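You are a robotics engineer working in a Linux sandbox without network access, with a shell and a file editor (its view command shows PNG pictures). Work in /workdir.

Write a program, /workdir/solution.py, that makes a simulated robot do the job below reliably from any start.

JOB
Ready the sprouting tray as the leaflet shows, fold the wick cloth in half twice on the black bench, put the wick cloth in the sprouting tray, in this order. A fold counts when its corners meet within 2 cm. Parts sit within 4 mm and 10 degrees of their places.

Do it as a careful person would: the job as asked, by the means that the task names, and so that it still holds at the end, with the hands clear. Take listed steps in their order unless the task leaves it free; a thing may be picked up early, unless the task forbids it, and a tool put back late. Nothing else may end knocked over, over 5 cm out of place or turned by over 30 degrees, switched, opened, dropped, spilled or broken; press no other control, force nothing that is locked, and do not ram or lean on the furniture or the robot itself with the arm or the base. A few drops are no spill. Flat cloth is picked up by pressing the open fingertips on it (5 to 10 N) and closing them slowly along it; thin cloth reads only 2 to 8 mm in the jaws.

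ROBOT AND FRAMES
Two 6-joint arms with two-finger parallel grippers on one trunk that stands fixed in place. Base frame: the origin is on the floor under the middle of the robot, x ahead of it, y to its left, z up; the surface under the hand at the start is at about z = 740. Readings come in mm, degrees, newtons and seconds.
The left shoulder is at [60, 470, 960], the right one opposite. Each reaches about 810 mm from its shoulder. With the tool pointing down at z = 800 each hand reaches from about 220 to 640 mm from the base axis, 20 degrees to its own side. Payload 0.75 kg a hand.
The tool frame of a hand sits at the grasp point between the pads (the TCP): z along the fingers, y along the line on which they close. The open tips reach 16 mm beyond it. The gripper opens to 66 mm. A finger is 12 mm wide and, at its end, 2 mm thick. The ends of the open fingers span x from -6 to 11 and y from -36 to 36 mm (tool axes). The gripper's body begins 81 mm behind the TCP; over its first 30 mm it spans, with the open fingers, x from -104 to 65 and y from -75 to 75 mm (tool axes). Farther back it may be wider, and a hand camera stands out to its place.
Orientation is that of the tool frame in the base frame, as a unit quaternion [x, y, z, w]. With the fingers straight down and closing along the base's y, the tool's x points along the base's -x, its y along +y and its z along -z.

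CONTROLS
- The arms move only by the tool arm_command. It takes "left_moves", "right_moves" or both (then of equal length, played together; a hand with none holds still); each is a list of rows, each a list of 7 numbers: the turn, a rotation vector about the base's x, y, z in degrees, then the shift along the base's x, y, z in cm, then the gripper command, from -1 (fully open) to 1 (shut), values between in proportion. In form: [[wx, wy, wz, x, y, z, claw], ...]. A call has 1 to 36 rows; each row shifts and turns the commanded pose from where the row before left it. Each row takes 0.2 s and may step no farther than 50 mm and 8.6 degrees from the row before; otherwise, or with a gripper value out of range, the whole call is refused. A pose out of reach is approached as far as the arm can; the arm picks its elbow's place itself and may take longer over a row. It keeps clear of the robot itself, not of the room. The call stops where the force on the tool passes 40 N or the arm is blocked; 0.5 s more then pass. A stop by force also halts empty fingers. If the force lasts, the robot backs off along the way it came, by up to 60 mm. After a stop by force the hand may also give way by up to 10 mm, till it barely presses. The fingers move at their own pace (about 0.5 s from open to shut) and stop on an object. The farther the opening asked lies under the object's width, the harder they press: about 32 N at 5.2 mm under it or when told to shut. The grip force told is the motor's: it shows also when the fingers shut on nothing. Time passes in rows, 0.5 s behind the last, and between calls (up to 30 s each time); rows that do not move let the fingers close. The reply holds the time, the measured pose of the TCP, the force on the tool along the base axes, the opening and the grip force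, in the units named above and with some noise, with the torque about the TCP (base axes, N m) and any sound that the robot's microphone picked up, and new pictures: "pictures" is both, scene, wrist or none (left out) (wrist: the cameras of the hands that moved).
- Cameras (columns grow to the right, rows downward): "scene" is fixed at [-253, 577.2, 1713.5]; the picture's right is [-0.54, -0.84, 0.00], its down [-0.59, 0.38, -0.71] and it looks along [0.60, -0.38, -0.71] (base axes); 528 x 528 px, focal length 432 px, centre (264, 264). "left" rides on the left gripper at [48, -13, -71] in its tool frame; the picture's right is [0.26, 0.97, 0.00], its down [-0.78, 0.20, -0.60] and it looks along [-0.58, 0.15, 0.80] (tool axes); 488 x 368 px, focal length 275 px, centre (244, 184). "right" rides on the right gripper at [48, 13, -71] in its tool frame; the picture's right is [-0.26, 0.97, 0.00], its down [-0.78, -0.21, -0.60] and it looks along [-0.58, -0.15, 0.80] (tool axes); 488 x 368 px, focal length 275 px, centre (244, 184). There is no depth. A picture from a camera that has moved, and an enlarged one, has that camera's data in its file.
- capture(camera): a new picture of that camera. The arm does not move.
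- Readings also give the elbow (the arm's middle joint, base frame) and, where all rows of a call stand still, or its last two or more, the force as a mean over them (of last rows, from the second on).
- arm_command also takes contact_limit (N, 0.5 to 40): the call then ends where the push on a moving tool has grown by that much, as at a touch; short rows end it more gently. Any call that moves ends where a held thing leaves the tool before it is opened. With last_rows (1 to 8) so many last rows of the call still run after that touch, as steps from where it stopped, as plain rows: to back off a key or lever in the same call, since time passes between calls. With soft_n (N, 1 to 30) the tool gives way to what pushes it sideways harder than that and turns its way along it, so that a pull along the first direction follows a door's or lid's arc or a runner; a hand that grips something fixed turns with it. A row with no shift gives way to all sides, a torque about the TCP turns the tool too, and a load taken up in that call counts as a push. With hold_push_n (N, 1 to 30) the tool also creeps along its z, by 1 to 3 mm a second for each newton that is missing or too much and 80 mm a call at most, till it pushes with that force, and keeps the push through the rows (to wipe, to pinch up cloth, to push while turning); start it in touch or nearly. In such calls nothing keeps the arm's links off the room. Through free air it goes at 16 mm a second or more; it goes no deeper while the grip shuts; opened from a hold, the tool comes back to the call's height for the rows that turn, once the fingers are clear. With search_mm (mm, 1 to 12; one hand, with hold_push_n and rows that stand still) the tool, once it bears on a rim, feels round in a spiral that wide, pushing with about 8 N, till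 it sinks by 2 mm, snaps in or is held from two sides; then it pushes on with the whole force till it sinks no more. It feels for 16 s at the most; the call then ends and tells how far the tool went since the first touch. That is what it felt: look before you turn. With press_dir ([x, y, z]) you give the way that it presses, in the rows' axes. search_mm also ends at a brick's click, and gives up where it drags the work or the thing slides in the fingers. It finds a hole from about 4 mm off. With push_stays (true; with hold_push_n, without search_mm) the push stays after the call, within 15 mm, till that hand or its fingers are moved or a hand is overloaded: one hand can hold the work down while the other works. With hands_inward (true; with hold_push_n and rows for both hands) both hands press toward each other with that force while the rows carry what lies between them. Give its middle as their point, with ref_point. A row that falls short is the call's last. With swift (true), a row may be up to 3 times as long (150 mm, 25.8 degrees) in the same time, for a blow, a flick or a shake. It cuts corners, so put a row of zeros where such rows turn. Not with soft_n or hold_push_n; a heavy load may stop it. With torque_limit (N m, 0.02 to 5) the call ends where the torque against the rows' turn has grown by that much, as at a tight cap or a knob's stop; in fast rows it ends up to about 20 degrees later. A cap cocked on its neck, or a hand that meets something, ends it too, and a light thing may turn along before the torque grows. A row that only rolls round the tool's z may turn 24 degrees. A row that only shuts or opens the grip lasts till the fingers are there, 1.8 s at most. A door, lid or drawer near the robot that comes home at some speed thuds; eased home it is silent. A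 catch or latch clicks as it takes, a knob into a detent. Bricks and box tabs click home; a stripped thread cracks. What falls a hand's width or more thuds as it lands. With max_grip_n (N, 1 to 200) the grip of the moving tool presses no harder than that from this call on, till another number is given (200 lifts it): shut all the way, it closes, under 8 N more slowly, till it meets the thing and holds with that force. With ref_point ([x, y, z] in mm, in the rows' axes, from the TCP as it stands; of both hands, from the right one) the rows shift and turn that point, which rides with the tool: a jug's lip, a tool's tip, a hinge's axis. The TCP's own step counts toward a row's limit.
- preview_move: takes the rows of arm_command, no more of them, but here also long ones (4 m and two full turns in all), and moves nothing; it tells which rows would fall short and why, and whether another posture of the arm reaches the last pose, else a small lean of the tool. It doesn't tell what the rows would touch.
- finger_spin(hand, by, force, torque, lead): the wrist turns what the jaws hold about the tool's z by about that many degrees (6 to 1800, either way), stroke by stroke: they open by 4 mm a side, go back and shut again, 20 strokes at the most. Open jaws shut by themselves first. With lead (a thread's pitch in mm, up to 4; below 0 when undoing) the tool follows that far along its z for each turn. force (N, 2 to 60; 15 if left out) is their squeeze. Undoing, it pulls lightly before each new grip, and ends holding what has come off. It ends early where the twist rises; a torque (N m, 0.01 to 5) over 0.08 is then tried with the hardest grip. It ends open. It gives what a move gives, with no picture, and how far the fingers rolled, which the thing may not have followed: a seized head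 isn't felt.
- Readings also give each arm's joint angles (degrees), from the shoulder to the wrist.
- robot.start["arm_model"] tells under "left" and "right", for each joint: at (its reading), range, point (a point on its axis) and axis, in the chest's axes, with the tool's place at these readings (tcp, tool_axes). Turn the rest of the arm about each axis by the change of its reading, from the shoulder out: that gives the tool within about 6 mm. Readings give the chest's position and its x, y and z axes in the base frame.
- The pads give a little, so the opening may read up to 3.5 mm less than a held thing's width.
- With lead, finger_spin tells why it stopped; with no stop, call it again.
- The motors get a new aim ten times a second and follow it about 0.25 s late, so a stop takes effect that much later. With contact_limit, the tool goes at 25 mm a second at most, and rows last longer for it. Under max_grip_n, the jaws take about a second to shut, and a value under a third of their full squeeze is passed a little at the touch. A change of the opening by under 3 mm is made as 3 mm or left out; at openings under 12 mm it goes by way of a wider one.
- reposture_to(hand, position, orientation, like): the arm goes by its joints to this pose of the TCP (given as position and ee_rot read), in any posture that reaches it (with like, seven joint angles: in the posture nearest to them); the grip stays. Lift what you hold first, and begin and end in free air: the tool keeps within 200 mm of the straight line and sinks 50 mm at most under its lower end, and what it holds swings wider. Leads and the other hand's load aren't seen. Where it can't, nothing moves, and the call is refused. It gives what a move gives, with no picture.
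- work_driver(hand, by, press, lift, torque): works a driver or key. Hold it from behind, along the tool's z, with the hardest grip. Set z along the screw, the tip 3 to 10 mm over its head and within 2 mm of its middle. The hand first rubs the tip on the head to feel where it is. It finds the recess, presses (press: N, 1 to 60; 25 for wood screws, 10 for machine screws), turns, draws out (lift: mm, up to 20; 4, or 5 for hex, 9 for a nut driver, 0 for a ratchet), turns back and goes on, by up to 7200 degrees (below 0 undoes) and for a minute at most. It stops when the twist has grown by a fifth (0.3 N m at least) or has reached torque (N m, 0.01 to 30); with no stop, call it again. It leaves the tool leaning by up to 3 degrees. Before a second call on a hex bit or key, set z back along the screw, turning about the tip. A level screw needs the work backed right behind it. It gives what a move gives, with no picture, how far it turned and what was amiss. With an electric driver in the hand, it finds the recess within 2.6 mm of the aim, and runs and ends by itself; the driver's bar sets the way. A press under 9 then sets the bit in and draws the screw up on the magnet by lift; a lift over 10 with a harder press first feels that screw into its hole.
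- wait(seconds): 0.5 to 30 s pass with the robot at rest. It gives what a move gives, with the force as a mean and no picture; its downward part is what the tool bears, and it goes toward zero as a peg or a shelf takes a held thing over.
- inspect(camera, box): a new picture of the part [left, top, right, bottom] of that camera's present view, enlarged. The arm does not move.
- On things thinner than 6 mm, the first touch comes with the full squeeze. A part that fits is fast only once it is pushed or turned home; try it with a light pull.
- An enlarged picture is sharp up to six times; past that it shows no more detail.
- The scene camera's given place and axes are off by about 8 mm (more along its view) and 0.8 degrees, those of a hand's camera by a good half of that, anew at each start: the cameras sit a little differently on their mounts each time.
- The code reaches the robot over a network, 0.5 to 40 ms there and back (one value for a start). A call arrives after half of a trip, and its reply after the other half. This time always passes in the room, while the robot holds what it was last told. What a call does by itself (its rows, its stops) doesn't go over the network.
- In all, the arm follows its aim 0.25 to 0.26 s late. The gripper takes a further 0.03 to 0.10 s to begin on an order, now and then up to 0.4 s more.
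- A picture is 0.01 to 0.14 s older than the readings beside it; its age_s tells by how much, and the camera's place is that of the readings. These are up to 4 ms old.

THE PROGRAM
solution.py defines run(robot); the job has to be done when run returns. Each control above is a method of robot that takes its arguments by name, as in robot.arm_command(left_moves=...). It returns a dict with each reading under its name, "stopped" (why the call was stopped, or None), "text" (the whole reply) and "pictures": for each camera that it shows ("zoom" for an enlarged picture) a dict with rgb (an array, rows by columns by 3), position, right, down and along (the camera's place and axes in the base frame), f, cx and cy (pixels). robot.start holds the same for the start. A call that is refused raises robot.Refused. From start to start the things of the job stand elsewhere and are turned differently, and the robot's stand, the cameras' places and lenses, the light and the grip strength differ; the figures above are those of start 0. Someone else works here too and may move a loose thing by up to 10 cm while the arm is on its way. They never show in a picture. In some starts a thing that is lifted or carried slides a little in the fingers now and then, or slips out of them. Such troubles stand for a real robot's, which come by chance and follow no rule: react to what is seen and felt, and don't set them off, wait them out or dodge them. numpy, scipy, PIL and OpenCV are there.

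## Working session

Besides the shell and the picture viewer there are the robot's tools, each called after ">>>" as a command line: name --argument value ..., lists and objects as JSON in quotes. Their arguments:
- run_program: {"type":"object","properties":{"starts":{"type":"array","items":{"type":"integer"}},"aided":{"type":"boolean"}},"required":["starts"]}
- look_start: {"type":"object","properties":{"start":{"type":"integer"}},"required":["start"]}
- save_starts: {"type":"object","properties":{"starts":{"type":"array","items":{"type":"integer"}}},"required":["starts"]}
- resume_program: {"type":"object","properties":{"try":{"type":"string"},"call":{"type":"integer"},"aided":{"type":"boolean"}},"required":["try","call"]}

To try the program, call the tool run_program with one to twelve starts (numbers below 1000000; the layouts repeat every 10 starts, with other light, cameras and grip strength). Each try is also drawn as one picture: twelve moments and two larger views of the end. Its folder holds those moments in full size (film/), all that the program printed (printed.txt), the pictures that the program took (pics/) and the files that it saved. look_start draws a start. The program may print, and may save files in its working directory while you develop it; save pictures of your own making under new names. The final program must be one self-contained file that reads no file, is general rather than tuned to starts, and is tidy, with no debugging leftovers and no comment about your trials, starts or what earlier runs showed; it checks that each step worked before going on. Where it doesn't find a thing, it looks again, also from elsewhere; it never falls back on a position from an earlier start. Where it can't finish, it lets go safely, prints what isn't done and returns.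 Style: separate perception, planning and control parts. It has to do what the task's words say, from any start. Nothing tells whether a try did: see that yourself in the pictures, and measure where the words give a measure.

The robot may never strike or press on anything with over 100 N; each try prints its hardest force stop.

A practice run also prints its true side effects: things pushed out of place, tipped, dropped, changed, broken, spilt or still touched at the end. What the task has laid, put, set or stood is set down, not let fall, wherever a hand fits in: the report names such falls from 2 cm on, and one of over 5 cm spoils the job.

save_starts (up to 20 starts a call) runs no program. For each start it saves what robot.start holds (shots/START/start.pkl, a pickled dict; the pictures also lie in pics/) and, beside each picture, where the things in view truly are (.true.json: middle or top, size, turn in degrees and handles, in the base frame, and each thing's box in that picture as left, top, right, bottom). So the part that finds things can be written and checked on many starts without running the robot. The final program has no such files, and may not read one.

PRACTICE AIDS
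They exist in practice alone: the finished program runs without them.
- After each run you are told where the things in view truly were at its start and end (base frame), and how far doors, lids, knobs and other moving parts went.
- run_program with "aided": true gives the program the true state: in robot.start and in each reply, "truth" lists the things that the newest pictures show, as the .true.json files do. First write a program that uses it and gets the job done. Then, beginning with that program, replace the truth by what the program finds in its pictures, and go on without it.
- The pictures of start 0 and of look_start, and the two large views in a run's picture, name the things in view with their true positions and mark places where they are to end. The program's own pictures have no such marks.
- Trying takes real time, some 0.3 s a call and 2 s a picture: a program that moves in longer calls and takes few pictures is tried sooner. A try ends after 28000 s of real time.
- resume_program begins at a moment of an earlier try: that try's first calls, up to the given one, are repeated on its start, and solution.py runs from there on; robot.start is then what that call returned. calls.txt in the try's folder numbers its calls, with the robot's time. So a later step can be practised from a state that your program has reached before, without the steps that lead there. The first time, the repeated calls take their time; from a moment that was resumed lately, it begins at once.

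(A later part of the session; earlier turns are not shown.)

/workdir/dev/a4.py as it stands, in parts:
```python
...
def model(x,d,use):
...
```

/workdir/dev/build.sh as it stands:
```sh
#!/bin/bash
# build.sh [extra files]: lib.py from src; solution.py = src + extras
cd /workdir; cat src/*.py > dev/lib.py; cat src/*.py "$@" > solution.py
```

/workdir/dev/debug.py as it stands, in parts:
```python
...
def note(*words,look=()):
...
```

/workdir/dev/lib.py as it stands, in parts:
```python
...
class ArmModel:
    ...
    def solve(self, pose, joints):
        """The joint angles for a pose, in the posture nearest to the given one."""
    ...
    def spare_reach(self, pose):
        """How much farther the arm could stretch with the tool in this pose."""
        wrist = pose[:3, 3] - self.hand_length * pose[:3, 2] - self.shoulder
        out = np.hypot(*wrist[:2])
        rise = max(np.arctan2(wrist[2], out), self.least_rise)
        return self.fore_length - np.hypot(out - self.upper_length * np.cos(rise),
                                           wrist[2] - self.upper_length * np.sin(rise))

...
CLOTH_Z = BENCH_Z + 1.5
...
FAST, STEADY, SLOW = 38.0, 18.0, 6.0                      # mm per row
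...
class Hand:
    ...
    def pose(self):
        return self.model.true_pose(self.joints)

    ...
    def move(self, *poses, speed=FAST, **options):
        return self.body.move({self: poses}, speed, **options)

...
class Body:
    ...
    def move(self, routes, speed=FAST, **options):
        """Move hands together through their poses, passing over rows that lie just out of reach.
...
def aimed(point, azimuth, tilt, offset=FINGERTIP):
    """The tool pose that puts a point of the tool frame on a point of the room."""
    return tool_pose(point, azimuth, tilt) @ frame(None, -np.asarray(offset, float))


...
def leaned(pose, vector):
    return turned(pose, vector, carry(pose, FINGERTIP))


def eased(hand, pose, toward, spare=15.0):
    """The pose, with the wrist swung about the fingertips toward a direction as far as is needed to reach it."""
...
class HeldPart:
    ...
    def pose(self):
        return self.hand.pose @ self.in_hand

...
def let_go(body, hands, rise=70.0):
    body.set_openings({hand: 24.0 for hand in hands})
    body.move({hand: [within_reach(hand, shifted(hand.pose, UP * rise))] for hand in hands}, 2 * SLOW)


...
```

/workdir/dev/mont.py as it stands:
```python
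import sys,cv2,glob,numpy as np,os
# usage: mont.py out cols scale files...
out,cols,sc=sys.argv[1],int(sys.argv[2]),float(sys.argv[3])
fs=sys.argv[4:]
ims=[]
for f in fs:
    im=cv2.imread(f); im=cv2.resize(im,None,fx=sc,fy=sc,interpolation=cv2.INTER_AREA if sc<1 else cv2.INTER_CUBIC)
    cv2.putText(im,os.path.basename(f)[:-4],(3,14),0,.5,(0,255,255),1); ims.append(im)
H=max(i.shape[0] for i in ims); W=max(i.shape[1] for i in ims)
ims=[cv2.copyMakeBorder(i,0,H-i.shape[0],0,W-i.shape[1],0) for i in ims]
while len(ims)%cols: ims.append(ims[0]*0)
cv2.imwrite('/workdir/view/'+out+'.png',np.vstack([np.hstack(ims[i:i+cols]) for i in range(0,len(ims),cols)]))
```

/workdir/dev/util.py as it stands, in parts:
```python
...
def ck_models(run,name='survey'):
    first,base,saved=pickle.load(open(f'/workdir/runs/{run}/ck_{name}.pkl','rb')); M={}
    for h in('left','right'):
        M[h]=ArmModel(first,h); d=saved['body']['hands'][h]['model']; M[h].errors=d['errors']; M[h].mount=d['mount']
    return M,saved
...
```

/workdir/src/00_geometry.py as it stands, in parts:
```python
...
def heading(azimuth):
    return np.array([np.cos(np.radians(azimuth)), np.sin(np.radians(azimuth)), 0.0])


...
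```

View /workdir/view/a.png

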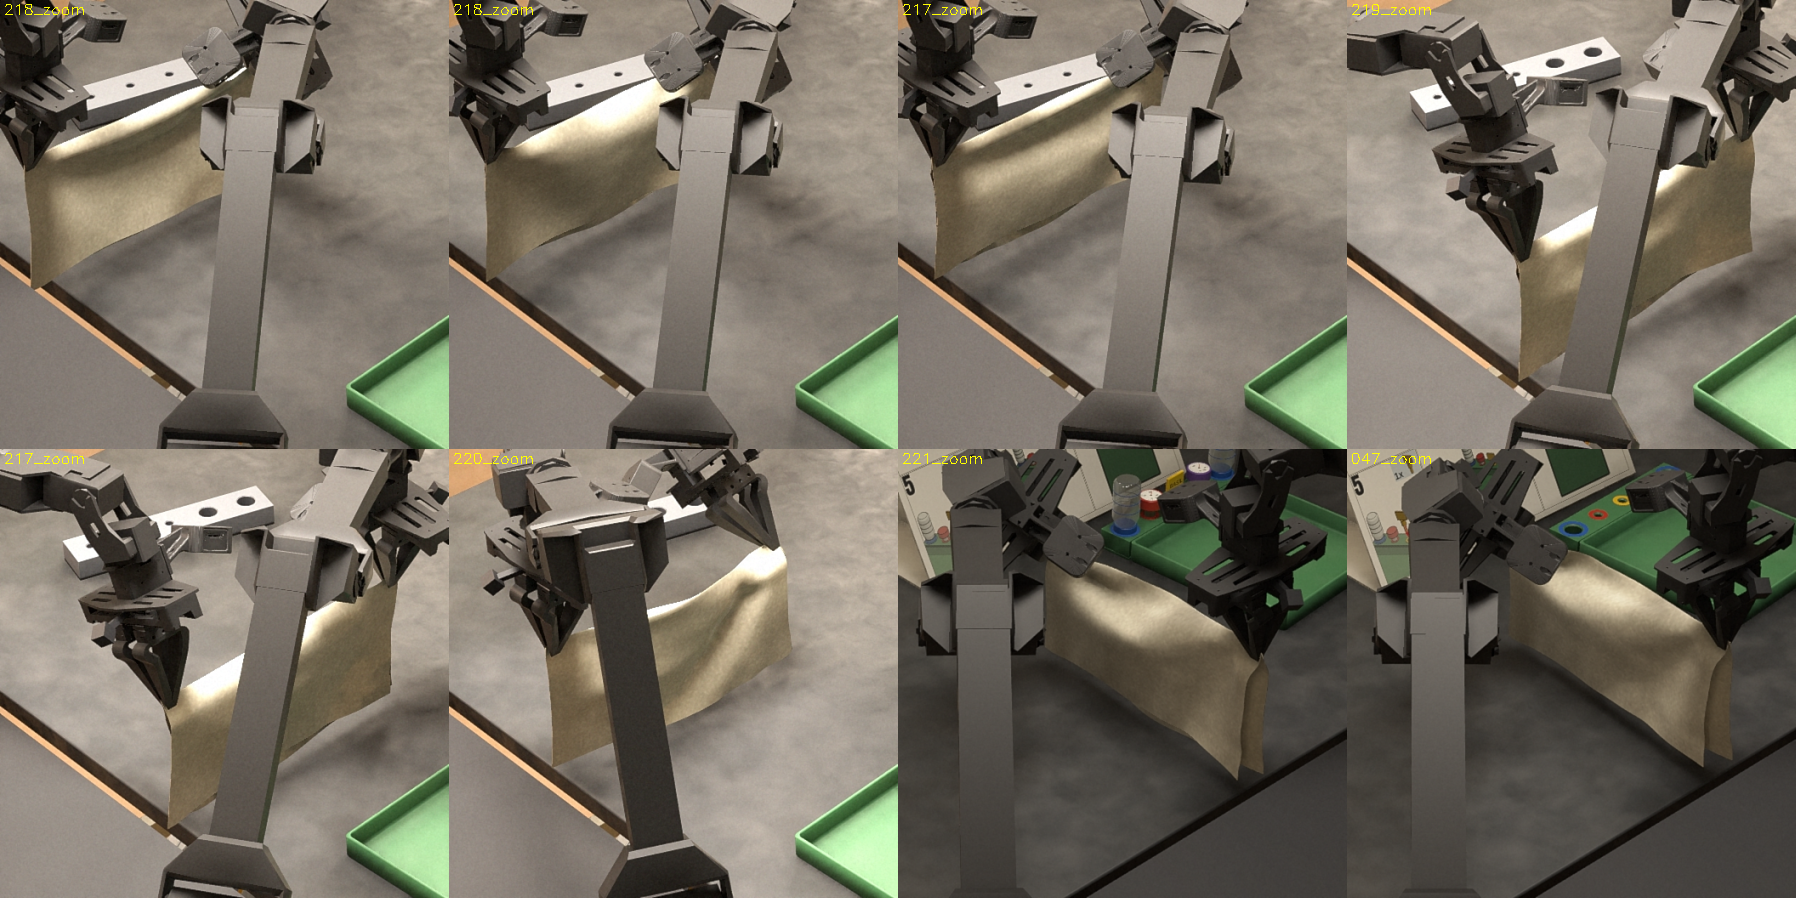

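```bash
cd /workdir && cat > dev/cfg.py <<'E'
RESUME=('063_start17','survey'); ADHOC=True; PLAN=['hang']; FILM=True
def hang(job):
    body=job.body; left,right=hands=list(body.hands.values())
    x,y=271-26+15+140.0,-50.0
    def holding(hand, dy, half, pitch, dz=0):
        point = np.array([x,y+dy,CLOTH_Z+160+dz]) + hand.sign * half * heading(0.0)
        toward = [-0.25, 1, 0] if hand is left else [0, -1, 0]
        return eased(hand, aimed(point, -90 - 90.0 * hand.sign, -pitch), toward, 20.0)
    for dy,half,pl,pr in ((0,142,0,14),(60,142,0,0),(60,142,14,14),(60,134,14,14),(60,142,-14,-14),(60,147,0,0),(60,110,0,0),(60,140,0,0)):
        body.move({left:[holding(left,dy,half,pl)],right:[holding(right,dy,half,pr)]},STEADY,pressing=True)
        note('cfg',dy,half,pl,pr,'tips',left.tip,right.tip,left.pose[:3,2].round(2)*100,right.pose[:3,2].round(2)*100); note('film')
E
dev/build.sh dev/debug.py dev/cfg.py; grep -n "def tool_pose" -A8 src/00_geometry.py
```

```text
103:def tool_pose(point, azimuth, tilt):
104-    """Fingers down, leaning by tilt toward the azimuth, and closing across it."""
105-    axes = rotation([0, 0, azimuth]) @ rotation([0, -tilt, 0]) @ np.diag([-1.0, 1.0, -1.0])
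106-    return frame(axes, point)
107-
108-
```

>>> resume_program --try "063_start17" --call 38 --aided true

```text
start 17: the program ran to its end; ended at 76 s after 17 calls; force stops 0; side effects: wick cloth is still touched; picture: runs/067_start17/film.png
truly, at the start (base frame, mm): sprouting tray middle [566.0, -389.0, 753.0], turned -85.0 degrees; drip feeder middle [697.0, 267.0, 789.0], turned -87.0 degrees; dial thermometer middle [506.0, 256.0, 769.0], turned -87.0 degrees; name stake middle [602.0, 262.0, 774.0], turned -87.0 degrees; moisture meter middle [554.0, 259.0, 769.0], turned -87.0 degrees; drip feeder middle [650.0, 264.0, 789.0], turned -87.0 degrees; wick cloth middle [486.0, -56.0, 740.0], its own corners [[325.0, 97.0, 741.0], [333.0, -206.0, 741.0], [637.0, -203.0, 741.0], [629.0, 99.0, 741.0]], 100% lying open; black bench top [615.0, -95.0, 740.0], turned -90.0 degrees; sprouting tray top [544.0, -391.0, 744.0], turned -85.0 degrees
truly, at the end (base frame, mm): sprouting tray middle [566.0, -389.0, 753.0], turned -85.0 degrees; drip feeder middle [697.0, 267.0, 789.0], turned -87.0 degrees; dial thermometer middle [506.0, 256.0, 769.0], turned -87.0 degrees; name stake middle [602.0, 262.0, 774.0], turned -87.0 degrees; moisture meter middle [554.0, 259.0, 769.0], turned -87.0 degrees; drip feeder middle [650.0, 264.0, 789.0], turned -87.0 degrees; wick cloth middle [400.0, 1.0, 832.0], its own corners [[560.0, -9.0, 763.0], [258.0, 19.0, 769.0], [249.0, 7.0, 764.0], [545.0, -26.0, 770.0]], 15% lying open; sprouting tray top [544.0, -391.0, 744.0], turned -85.0 degrees; socket block middle [602.0, 262.0, 753.0], turned -87.0 degrees; leaflet middle [829.0, -257.0, 873.0], turned -89.0 degrees
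```

```bash
cd /workdir; for r in $(ls runs | tail -1); do echo "-- $r"; cut -c1-200 runs/$r/notes.txt; cat runs/$r/printed.txt; done; python3 dev/mont.py a 4 0.85 $(for r in $(ls runs | tail -1); do ls runs/$r/pics/*zoom.png | tail -9 | head -8; done)
```

```text
-- 067_start17
[20 0s] == hang
[21 62s] cfg 0 142 0 14 tips [536.7 -52.9 888. ] [257.7 -53.3 903.7] [ 15. -68. -72.] [-24.   0. -97.]
[22 62s]    TRUE [[553,-57,755],[251,-49,769],[240,-66,770],[541,-74,761]] top 917 open 0.17 spread 313
[23 64s] cfg 60 142 0 0 tips [538.    5.7 891.7] [260.    5.7 901.9] [ 11. -51. -86.] [   0.   -0. -100.]
[24 64s]    TRUE [[555,-2,757],[255,31,772],[246,-14,766],[546,-20,764]] top 916 open 0.16 spread 309
[25 66s] cfg 60 142 14 14 tips [541.5  11.6 891.3] [257.9   6.8 902.9] [ 30. -29. -91.] [-24.   0. -97.]
[26 66s]    TRUE [[560,14,761],[258,14,769],[243,-4,770],[544,-2,759]] top 916 open 0.13 spread 318
[27 67s] cfg 60 134 14 14 tips [542.   19.1 888.6] [258.1   9.4 903. ] [ 30. -27. -91.] [-25.  -0. -97.]
[28 67s]    TRUE [[559,24,759],[257,16,769],[242,2,770],[543,7,755]] top 916 open 0.13 spread 318
[29 71s] cfg 60 142 -14 -14 tips [537.    4.9 896.8] [259.3   8.3 901.7] [ -8. -73. -68.] [ 25.   1. -97.]
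[30 71s]    TRUE [[552,-8,760],[259,41,778],[244,1,770],[543,-23,774]] top 920 open 0.14 spread 308
[31 73s] cfg 60 147 0 0 tips [543.4   8.1 893.7] [254.8   5.8 901.2] [ 11. -52. -84.] [   1.   -0. -100.]
[32 73s]    TRUE [[558,10,761],[256,15,770],[246,1,764],[548,-13,766]] top 915 open 0.12 spread 312
[33 74s] cfg 60 110 0 0 tips [506.5   7.3 892.5] [291.4   6.1 899.7] [  8. -39. -92.] [   1.    0. -100.]
[34 74s]    TRUE [[552,-28,766],[267,38,778],[260,4,769],[535,-33,774]] top 914 open 0.17 spread 294
[35 76s] cfg 60 140 0 0 tips [536.4   7.  896.4] [262.4   7.5 900.7] [ 11. -50. -86.] [   0.    0. -100.]
[36 76s]    TRUE [[559,-12,763],[259,25,770],[249,6,764],[546,-24,770]] top 915 open 0.16 spread 311
[37 76s]    TRUE [[560,-10,763],[258,21,769],[249,7,764],[545,-27,770]] top 915 open 0.15 spread 311
[37 76s] == done hang 
```

View /workdir/view/a.png

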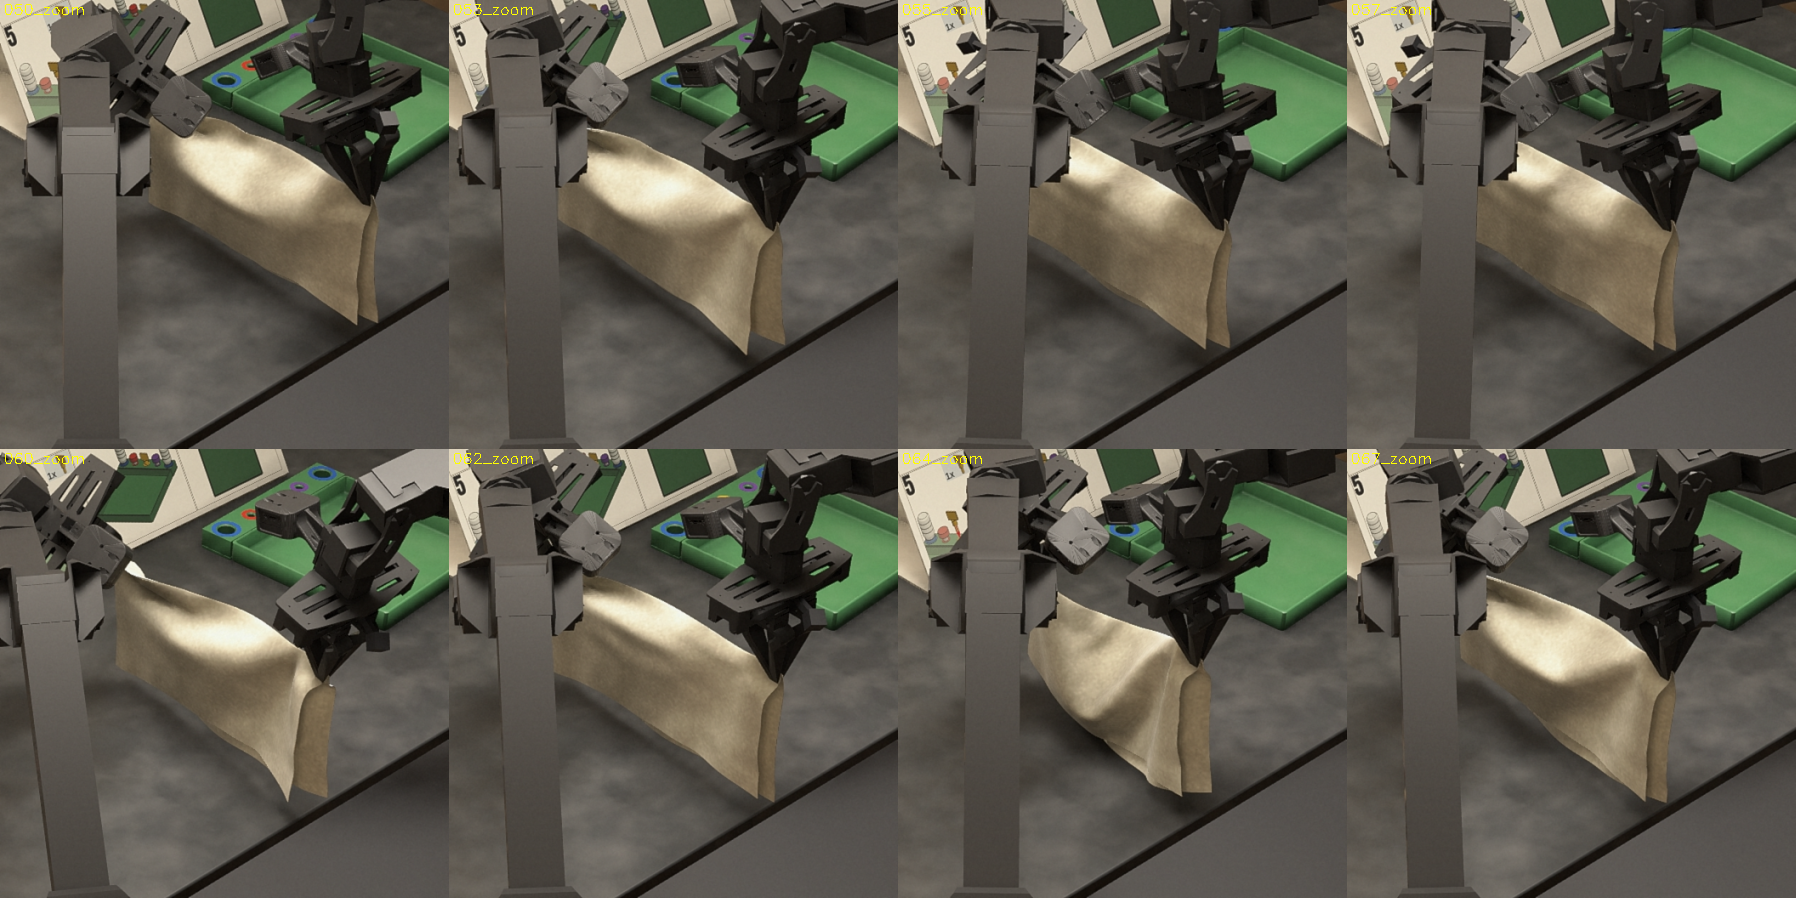

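```bash
cd /workdir && cat > dev/cfg.py <<'E'
RESUME=('063_start17','survey'); ADHOC=True; PLAN=['lay']; FILM=True
def lay(job):
    body=job.body; left,right=hands=list(body.hands.values())
    x,y=271-26+15+140.0,-50.0
    def holding(hand, g, h, half, pitch):
        point = np.array([x-g/20,y+g,CLOTH_Z+h]) + hand.sign * half * heading(0.0)
        toward = [-0.25, 1, 0] if hand is left else [0, -1, 0]
        return eased(hand, aimed(point, -90 - 90.0 * hand.sign, -pitch), toward, 20.0)
    for path in (((0,155,152,0),),((0,155,158,0),),((25,127,158,0),(80,75,158,0),(120,36,158,0)),((140,18,156,0),(168,8,150,0))):
        body.move({hand:[holding(hand,*st) for st in path] for hand in hands},STEADY,pressing=True)
        note('tips',left.tip,right.tip,left.force,right.force,left.opening,right.opening); note('film')
    let_go(body,hands)
E
dev/build.sh dev/debug.py dev/cfg.py
```

```text
(no output)
```

>>> resume_program --try "063_start17" --call 38 --aided true

```text
start 17: the program ran to its end; ended at 71 s after 11 calls; force stops 0; side effects: none; picture: runs/068_start17/film.png
truly, at the start (base frame, mm): sprouting tray middle [566.0, -389.0, 753.0], turned -85.0 degrees; drip feeder middle [697.0, 267.0, 789.0], turned -87.0 degrees; dial thermometer middle [506.0, 256.0, 769.0], turned -87.0 degrees; name stake middle [602.0, 262.0, 774.0], turned -87.0 degrees; moisture meter middle [554.0, 259.0, 769.0], turned -87.0 degrees; drip feeder middle [650.0, 264.0, 789.0], turned -87.0 degrees; wick cloth middle [486.0, -56.0, 740.0], its own corners [[325.0, 97.0, 741.0], [333.0, -206.0, 741.0], [637.0, -203.0, 741.0], [629.0, 99.0, 741.0]], 100% lying open; black bench top [615.0, -95.0, 740.0], turned -90.0 degrees; sprouting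 tray top [544.0, -391.0, 744.0], turned -85.0 degrees
truly, at the end (base frame, mm): sprouting tray middle [566.0, -389.0, 753.0], turned -85.0 degrees; drip feeder middle [697.0, 267.0, 789.0], turned -87.0 degrees; dial thermometer middle [506.0, 256.0, 769.0], turned -87.0 degrees; name stake middle [602.0, 262.0, 774.0], turned -87.0 degrees; moisture meter middle [554.0, 259.0, 769.0], turned -87.0 degrees; drip feeder middle [650.0, 264.0, 789.0], turned -87.0 degrees; wick cloth middle [391.0, 58.0, 742.0], its own corners [[554.0, 8.0, 741.0], [251.0, -4.0, 736.0], [242.0, -28.0, 734.0], [543.0, -14.0, 741.0]], 54% lying open; black bench top [615.0, -95.0, 740.0], turned -90.0 degrees; sprouting tray top [544.0, -391.0, 744.0], turned -85.0 degrees; socket block middle [602.0, 262.0, 753.0], turned -87.0 degrees
```

```bash
cd /workdir; for r in $(ls runs | tail -1); do echo "-- $r"; cut -c1-200 runs/$r/notes.txt; cat runs/$r/printed.txt; done; python3 dev/mont.py a 3 1.0 $(for r in $(ls runs | tail -1); do ls runs/$r/pics/*zoom.png | tail -5; done)
```

```text
-- 068_start17
[20 0s] == lay
[21 61s] tips [542.  -56.8 884. ] [250.9 -52.7 899.8] [ 14.1 -12.4  -1.5] [ 0.3 -3.3  0.5] 1.80 1.80
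[22 61s]    TRUE [[552,-51,754],[251,-36,769],[243,-60,763],[544,-74,757]] top 914 open 0.12 spread 309
[23 62s] tips [543.  -61.7 890.7] [249.9 -53.2 897.7] [-4.3  0.7 -0.5] [4.6 2.3 0.1] 1.80 1.80
[24 62s]    TRUE [[557,-53,762],[254,-49,767],[249,-59,762],[546,-75,765]] top 912 open 0.11 spread 308
[25 66s] tips [538.2  61.7 773.8] [243.7  59.9 776.3] [-0.5 -0.9  3. ] [ -1.7 -13.    1.6] 1.80 1.80
[26 66s]    TRUE [[553,-28,741],[252,-27,736],[241,-48,732],[541,-53,741]] top 790 open 0.48 spread 313
[27 68s] tips [530.8 115.5 744. ] [243.9 108.1 743.7] [ 9.1 -7.3 -4.8] [-0.8 -1.1  1.7] 1.80 1.80
[28 68s]    TRUE [[554,6,741],[251,-3,736],[242,-27,734],[543,-16,741]] top 757 open 0.54 spread 314
[31 71s]    TRUE [[554,8,741],[251,-4,736],[242,-28,734],[543,-14,741]] top 767 open 0.54 spread 314
[31 71s] == done lay 
```

View /workdir/view/a.png

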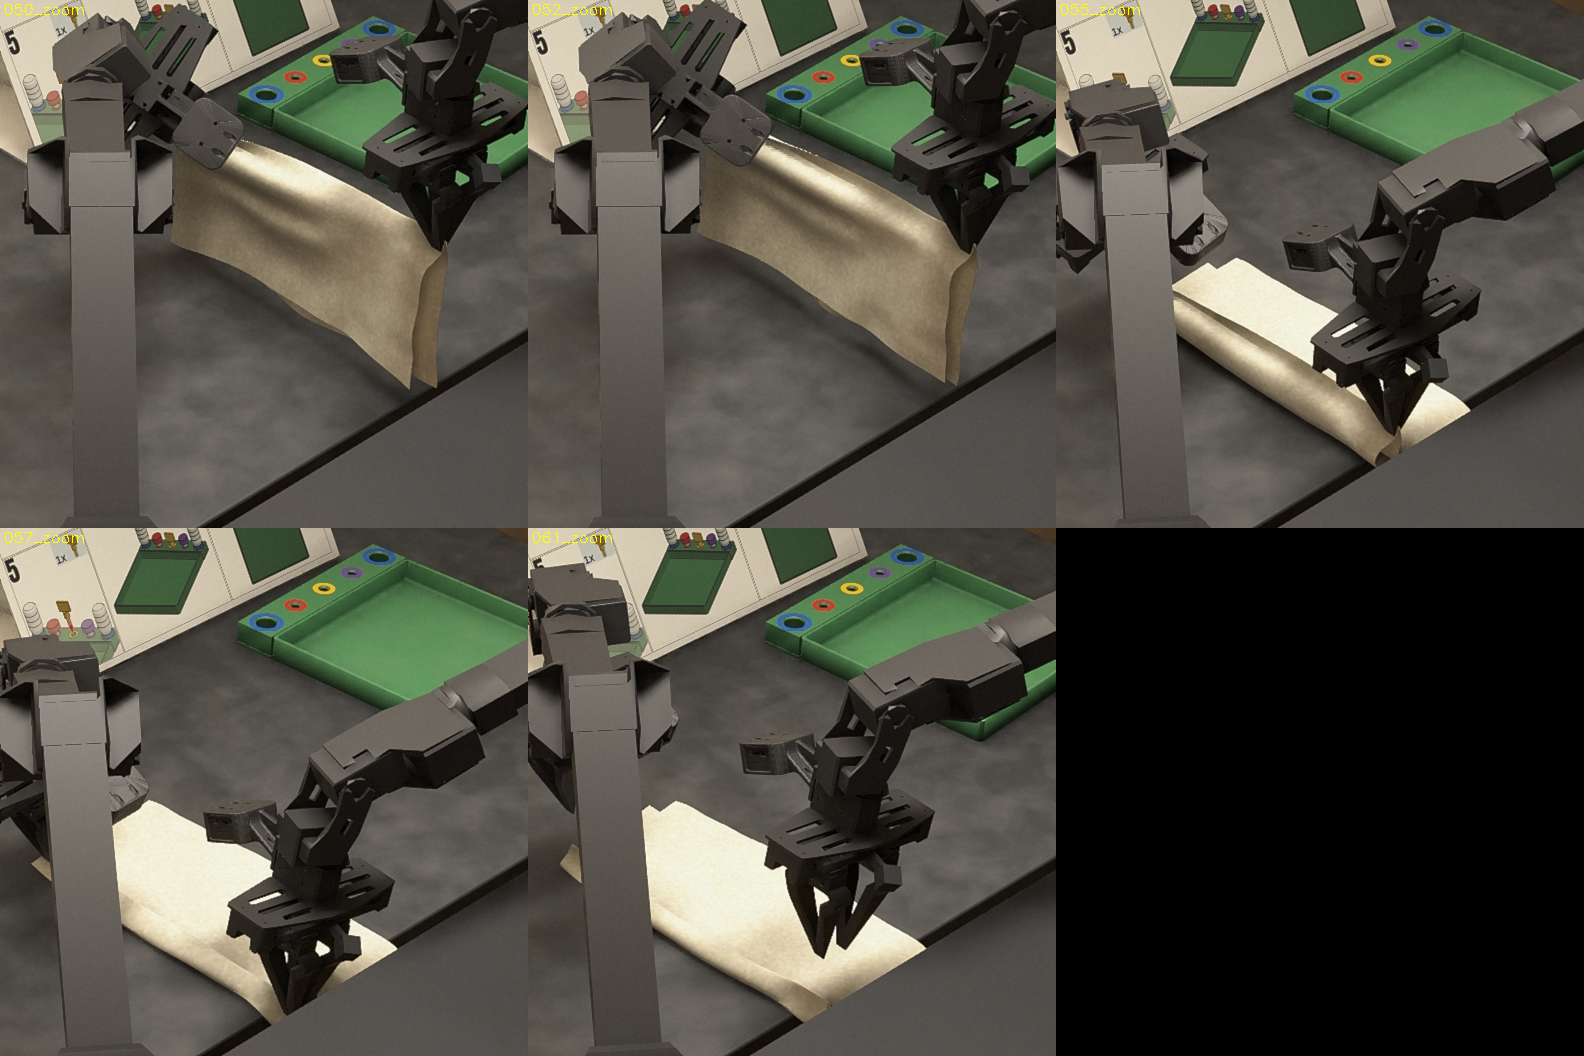

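```bash
cd /workdir && cat > dev/cfg.py <<'E'
RESUME=('063_start17','survey'); ADHOC=True; PLAN=['lay']; FILM=True
def lay(job):
    body=job.body; left,right=hands=list(body.hands.values())
    x,y=271-26+15+140.0,-50.0
    def holding(hand, g, h, roll, half=148.0):
        point = np.array([x-g/20,y+g,CLOTH_Z+h]) + hand.sign * half * heading(0.0)
        toward = [-0.25, 1, 0] if hand is left else [0, -1, 0]
        return eased(hand, leaned(aimed(point, -90 - 90.0 * hand.sign, 0.0),[-roll,0,0]), toward, 20.0)
    for path in (((-30,155,60),),((-15,128,60),(25,85,60)),((65,45,50),),((120,20,20),(168,8,0))):
        body.move({hand:[holding(hand,*st) for st in path] for hand in hands},STEADY,pressing=True)
        note('tips',left.tip,right.tip,left.pose[:3,2].round(2)*100,right.pose[:3,2].round(2)*100,left.joints.round(),right.joints.round()); note('film')
    let_go(body,hands)
E
dev/build.sh dev/debug.py dev/cfg.py
```

```text
(no output)
```

>>> resume_program --try "063_start17" --call 38 --aided true

```text
start 17: the program ran to its end; ended at 85 s after 23 calls; force stops 0; side effects: none; picture: runs/069_start17/film.png
truly, at the start (base frame, mm): sprouting tray middle [566.0, -389.0, 753.0], turned -85.0 degrees; drip feeder middle [697.0, 267.0, 789.0], turned -87.0 degrees; dial thermometer middle [506.0, 256.0, 769.0], turned -87.0 degrees; name stake middle [602.0, 262.0, 774.0], turned -87.0 degrees; moisture meter middle [554.0, 259.0, 769.0], turned -87.0 degrees; drip feeder middle [650.0, 264.0, 789.0], turned -87.0 degrees; wick cloth middle [486.0, -56.0, 740.0], its own corners [[325.0, 97.0, 741.0], [333.0, -206.0, 741.0], [637.0, -203.0, 741.0], [629.0, 99.0, 741.0]], 100% lying open; black bench top [615.0, -95.0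, 740.0], turned -90.0 degrees; sprouting tray top [544.0, -391.0, 744.0], turned -85.0 degrees
truly, at the end (base frame, mm): sprouting tray middle [566.0, -389.0, 753.0], turned -85.0 degrees; drip feeder middle [697.0, 267.0, 789.0], turned -87.0 degrees; dial thermometer middle [506.0, 256.0, 769.0], turned -87.0 degrees; name stake middle [602.0, 262.0, 774.0], turned -87.0 degrees; moisture meter middle [554.0, 259.0, 769.0], turned -87.0 degrees; drip feeder middle [650.0, 264.0, 789.0], turned -87.0 degrees; wick cloth middle [399.0, 49.0, 741.0], its own corners [[560.0, -10.0, 741.0], [257.0, -22.0, 740.0], [254.0, -42.0, 740.0], [555.0, -13.0, 741.0]], 55% lying open; black bench top [615.0, -95.0, 740.0], turned -90.0 degrees; sprouting tray top [544.0, -391.0, 744.0], turned -85.0 degrees; socket block middle [602.0, 262.0, 753.0], turned -87.0 degrees
```

```bash
cd /workdir; for r in $(ls runs | tail -1); do echo "-- $r"; cut -c1-220 runs/$r/notes.txt; cat runs/$r/printed.txt; done; python3 dev/mont.py a 3 1.0 $(for r in $(ls runs | tail -1); do ls runs/$r/pics/*zoom.png | tail -5; done)
```

```text
-- 069_start17
[20 0s] == lay
[21 62s]    text: left hand out of reach, approached as far as the arm can: row 5 (row 5: joint 6 at its end (1 is at the shoulder); short by 4.0 mm and 3.0 degrees)
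[22 63s]    text: left hand out of reach, approached as far as the arm can: row 1 (row 1: joint 6 at its end (1 is at the shoulder); short by 8.0 mm and 4.0 degrees)
[23 64s]    text: left hand out of reach, approached as far as the arm can: row 1 (row 1: joint 6 at its end (1 is at the shoulder); short by 6.0 mm and 7.0 degrees)
[24 65s]    text: left hand out of reach, approached as far as the arm can: row 1 (row 1: joint 6 at its end (1 is at the shoulder); short by 5.0 mm and 6.0 degrees)
[24 65s] tips [543.2 -87.5 889.9] [260.5 -75.3 894.5] [ 14. -86. -50.] [ -0. -30. -95.] [  40.   60.   41.   58.   43. -176.] [66. 33. 72. -9. 92. 67.]
[25 65s]    TRUE [[563,-80,760],[261,-62,762],[250,-109,764],[551,-106,767]] top 910 open 0.18 spread 314
[26 67s]    text: left hand out of reach, approached as far as the arm can: row 1 (row 1: joint 6 at its end (1 is at the shoulder); short by 5.0 mm and 1.0 degrees)
[27 68s]    text: left hand out of reach, approached as far as the arm can: row 1 (row 1: joint 6 at its end (1 is at the shoulder); short by 6.0 mm and 7.0 degrees)
[28 69s]    text: left hand out of reach, approached as far as the arm can: row 1 (row 1: joint 6 at its end (1 is at the shoulder); short by 14.0 mm and 6.0 degrees)
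[29 71s]    text: left hand out of reach, approached as far as the arm can: row 1 (row 1: joint 6 at its end (1 is at the shoulder); short by 12.0 mm and 6.0 degrees)
[29 71s] tips [546.7 -90.2 899.5] [257.4 -72.4 885.7] [ 13. -87. -47.] [ -0. -40. -92.] [  39.   61.   38.   59.   44. -175.] [ 67.  39.  66. -10.  98.  68.]
[30 71s]    TRUE [[570,-85,768],[269,-68,751],[257,-96,756],[558,-108,777]] top 907 open 0.14 spread 313
[31 72s]    text: left hand out of reach, approached as far as the arm can: row 2 (row 2: joint 6 at its end (1 is at the shoulder); short by 9.0 mm and 0.0 degrees)
[32 73s]    text: left hand out of reach, approached as far as the arm can: row 1 (row 1: joint 6 at its end (1 is at the shoulder); short by 33.0 mm and 2.0 degrees)
[33 74s]    text: left hand out of reach, approached as far as the arm can: row 1 (row 1: joint 6 at its end (1 is at the shoulder); short by 23.0 mm and 1.0 degrees)
[34 74s]    text: left hand out of reach, approached as far as the arm can: row 1 (row 1: joint 6 at its end (1 is at the shoulder); short by 32.0 mm and 2.0 degrees)
[34 74s] tips [542.6 -67.9 870.9] [255.3 -19.6 820.2] [  7. -84. -53.] [ -0. -33. -94.] [  38.   61.   41.   58.   48. -175.] [69. 51. 54. -8. 94. 70.]
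[35 74s]    TRUE [[578,-59,741],[281,-65,741],[265,-87,741],[562,-99,752]] top 879 open 0.26 spread 314
[36 78s]    text: right hand out of reach, approached as far as the arm can: row 16 (row 16: the arm would meet the robot's body; short by 9.0 mm and 2.0 degrees)
[37 80s]    text: right hand out of reach, approached as far as the arm can: row 1 (row 1: the arm would meet the robot's body; short by 28.0 mm and 7.0 degrees)
[38 80s]    text: right hand out of reach, approached as far as the arm can: row 1 (row 1: the arm would meet the robot's body; short by 28.0 mm and 7.0 degrees)
[39 81s]    text: right hand out of reach, approached as far as the arm can: row 1 (row 1: the arm would meet the robot's body; short by 28.0 mm and 7.0 degrees)
[39 81s] tips [538.8 116.9 749.7] [244.   89.3 745.3] [   1.   -8. -100.] [   1.    6. -100.] [  35.   62.   45.    4.   71. -148.] [71. 61. 46. -1. 70. 71.]
[40 81s]    TRUE [[559,-10,741],[258,-23,740],[254,-42,740],[553,-13,741]] top 763 open 0.50 spread 307
[43 85s]    TRUE [[560,-10,741],[257,-22,740],[254,-42,740],[555,-13,741]] top 756 open 0.55 spread 308
[43 85s] == done lay 
```

View /workdir/view/a.png

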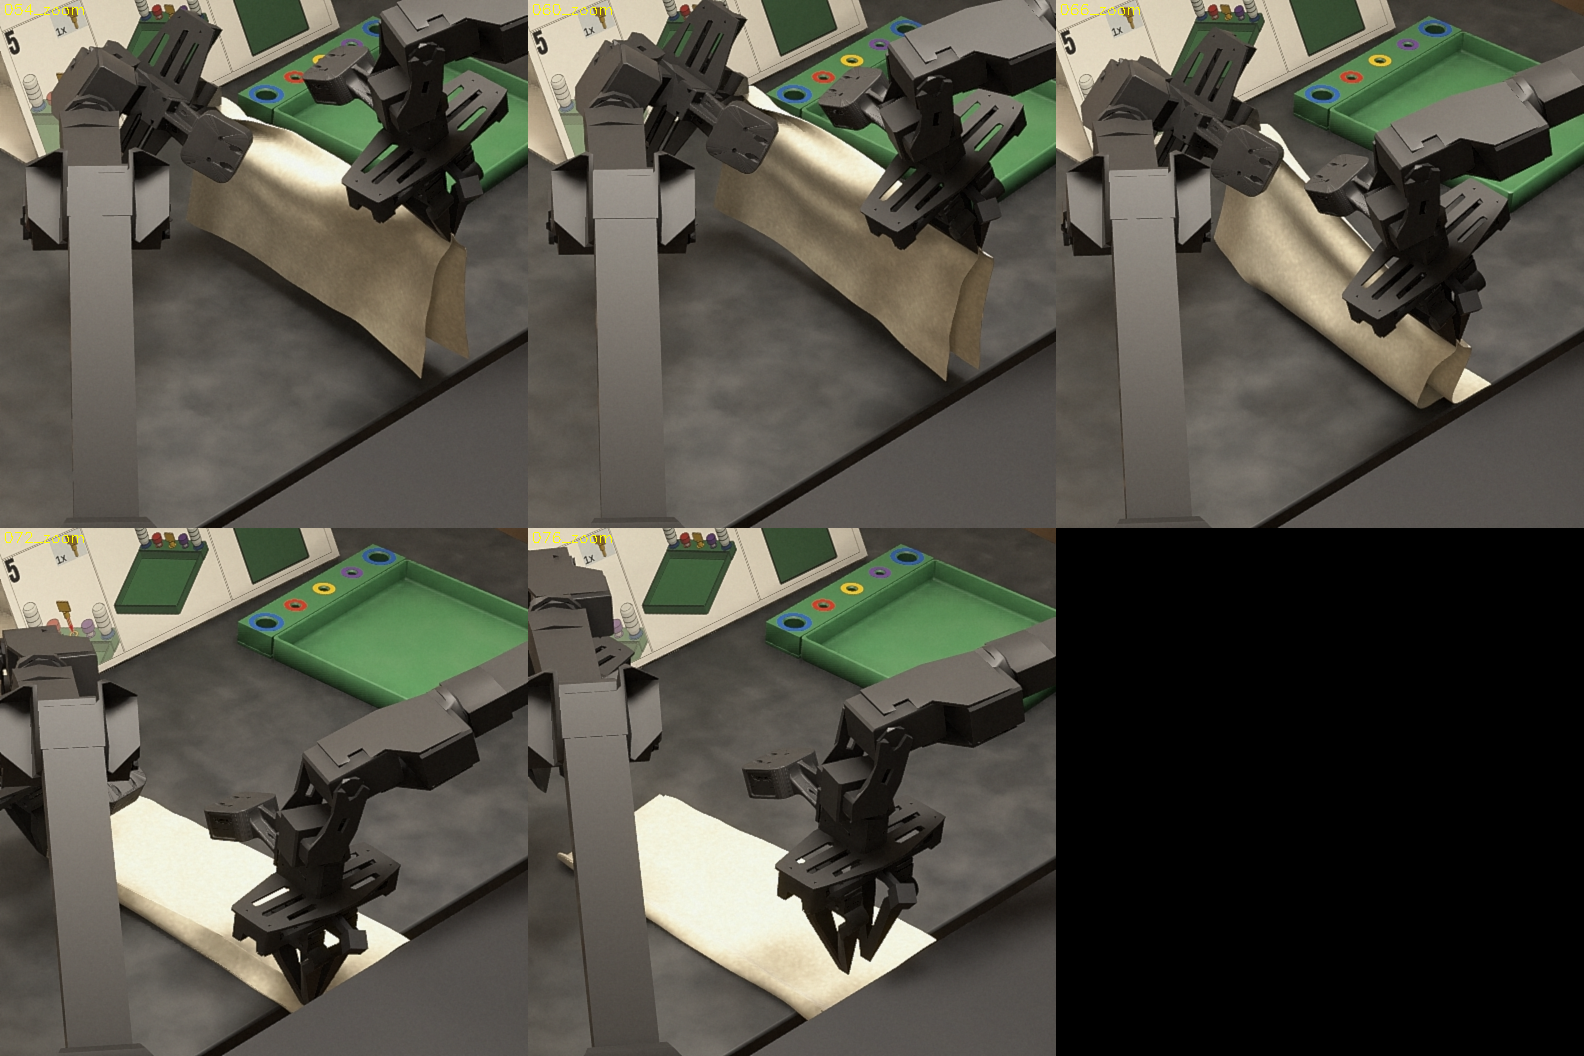

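```bash
cd /workdir/dev && cat > r1.py <<'E'
from util import *
M,_=ck_models('063_start17','survey')
class H: pass
hs={}
for s,sg in(('left',1),('right',-1)):
    h=H(); h.model=M[s]; h.sign=sg; hs[s]=h
def show(h,pose,q):
    q=h.model.solve(pose,q); return q,'%s spare %d'%(str(q.round().astype(int)),h.model.spare_reach(pose))
x,y=400,-50
print('present geometry')
ql=np.array([40,60,33,39,49,-158.]); qr=np.array([63,24,85,-3,74,63.])
for g,hh,roll in((-45,155,30),(-45,155,60),(-30,128,60),(10,85,60),(25,85,60),(50,45,50),(65,45,50),(120,20,20)):
    out=[]
    for s in hs:
        h=hs[s]; p=np.array([x-g/20+h.sign*145,y+g,741.5+hh])
        pose=leaned(aimed(p,-90-90*h.sign,0),[-roll,0,0])
        q,t=show(h,pose,ql if s=='left' else qr)
        if s=='left': ql=q
        else: qr=q
        out.append(t)
    print(g,hh,roll,*out)
print('toward robot')
ql=np.array([43,60,51,0,71,-48.]); qr=np.array([33,47,76,-2,57,-58.])
for xx,hh,roll in((560,155,30),(660,155,60),(680,155,60),(660,128,60),(620,85,60),(580,45,55),(540,20,40),(530,15,20)):
    out=[]
    for s in hs:
        h=hs[s]; p=np.array([xx,-25+h.sign*145,741.5+hh])
        pose=leaned(aimed(p,-90*h.sign,0),[0,-roll,0])
        q,t=show(h,pose,ql if s=='left' else qr)
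        if s=='left': ql=q
        else: qr=q
        out.append(t)
    print(xx,hh,roll,pose[:3,2].round(2),*out)
print(M['left'].limits,M['left'].hand_length)
E
python3 r1.py
```

```text
present geometry
-45 155 30 [  43   70    9   20   75 -136] spare -71 [ 67  38  66 -11 103  68] spare 68
-45 155 60 [  38   74   12   52   59 -155] spare -12 [ 70  65  30 -27 140  59] spare 6
-30 128 60 [  37   74   17   55   58 -161] spare -4 [ 71  80   6 -32 149  52] spare -9
10 85 60 [  34   65   44   67   52 -182] spare 12 [ 72  83   6 -23 146  62] spare -52
25 85 60 [  33   62   50   68   52 -186] spare 21 [ 73  83   6 -21 146  64] spare -66
50 45 50 [  32   63   51   57   51 -180] spare 21 [ 73  84   6 -16 135  68] spare -71
65 45 50 [  31   60   56   58   50 -183] spare 29 [ 73  84   6 -15 135  69] spare -85
120 20 20 [  34   61   47   19   62 -153] spare 21 [ 73  81   6  -6 110  71] spare -43
toward robot
560 155 30 [ 0.5   0.   -0.87] [ 42  39  64 -24  55 -38] spare 64 [ 38  33  76 -24  49 -40] spare 95
660 155 60 [ 0.87  0.   -0.5 ] [ 40  49  63 -68  37  -4] spare 58 [ 36  42  75 -76  32   4] spare 89
680 155 60 [ 0.87  0.   -0.5 ] [ 39  52  56 -64  38 -10] spare 43 [ 35  46  69 -72  32  -2] spare 73
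660 128 60 [ 0.87  0.   -0.5 ] [ 40  51  63 -72  36   1] spare 56 [ 36  45  75 -82  31  10] spare 87
620 85 60 [ 0.87  0.   -0.5 ] [ 43  50  75 -85  37  20] spare 76 [ 39  45  86 -96  33  30] spare 106
580 45 55 [ 0.82  0.   -0.57] [ 46  50  82 -85  36  24] spare 86 [ 41  45  92 -96  33  34] spare 116
540 20 40 [ 0.64  0.   -0.77] [ 46  47  83 -57  33   0] spare 94 [ 42  43  93 -66  28   7] spare 125
530 15 20 [ 0.34  0.   -0.94] [ 42  50  69 -18  47 -37] spare 66 [ 37  45  80 -19  40 -40] spare 97
[[-175.  175.]
 [-104.   70.]
 [   2.  178.]
 [-175.  175.]
 [-105.  126.]
 [-175.  175.]] 199.77259571823163
```

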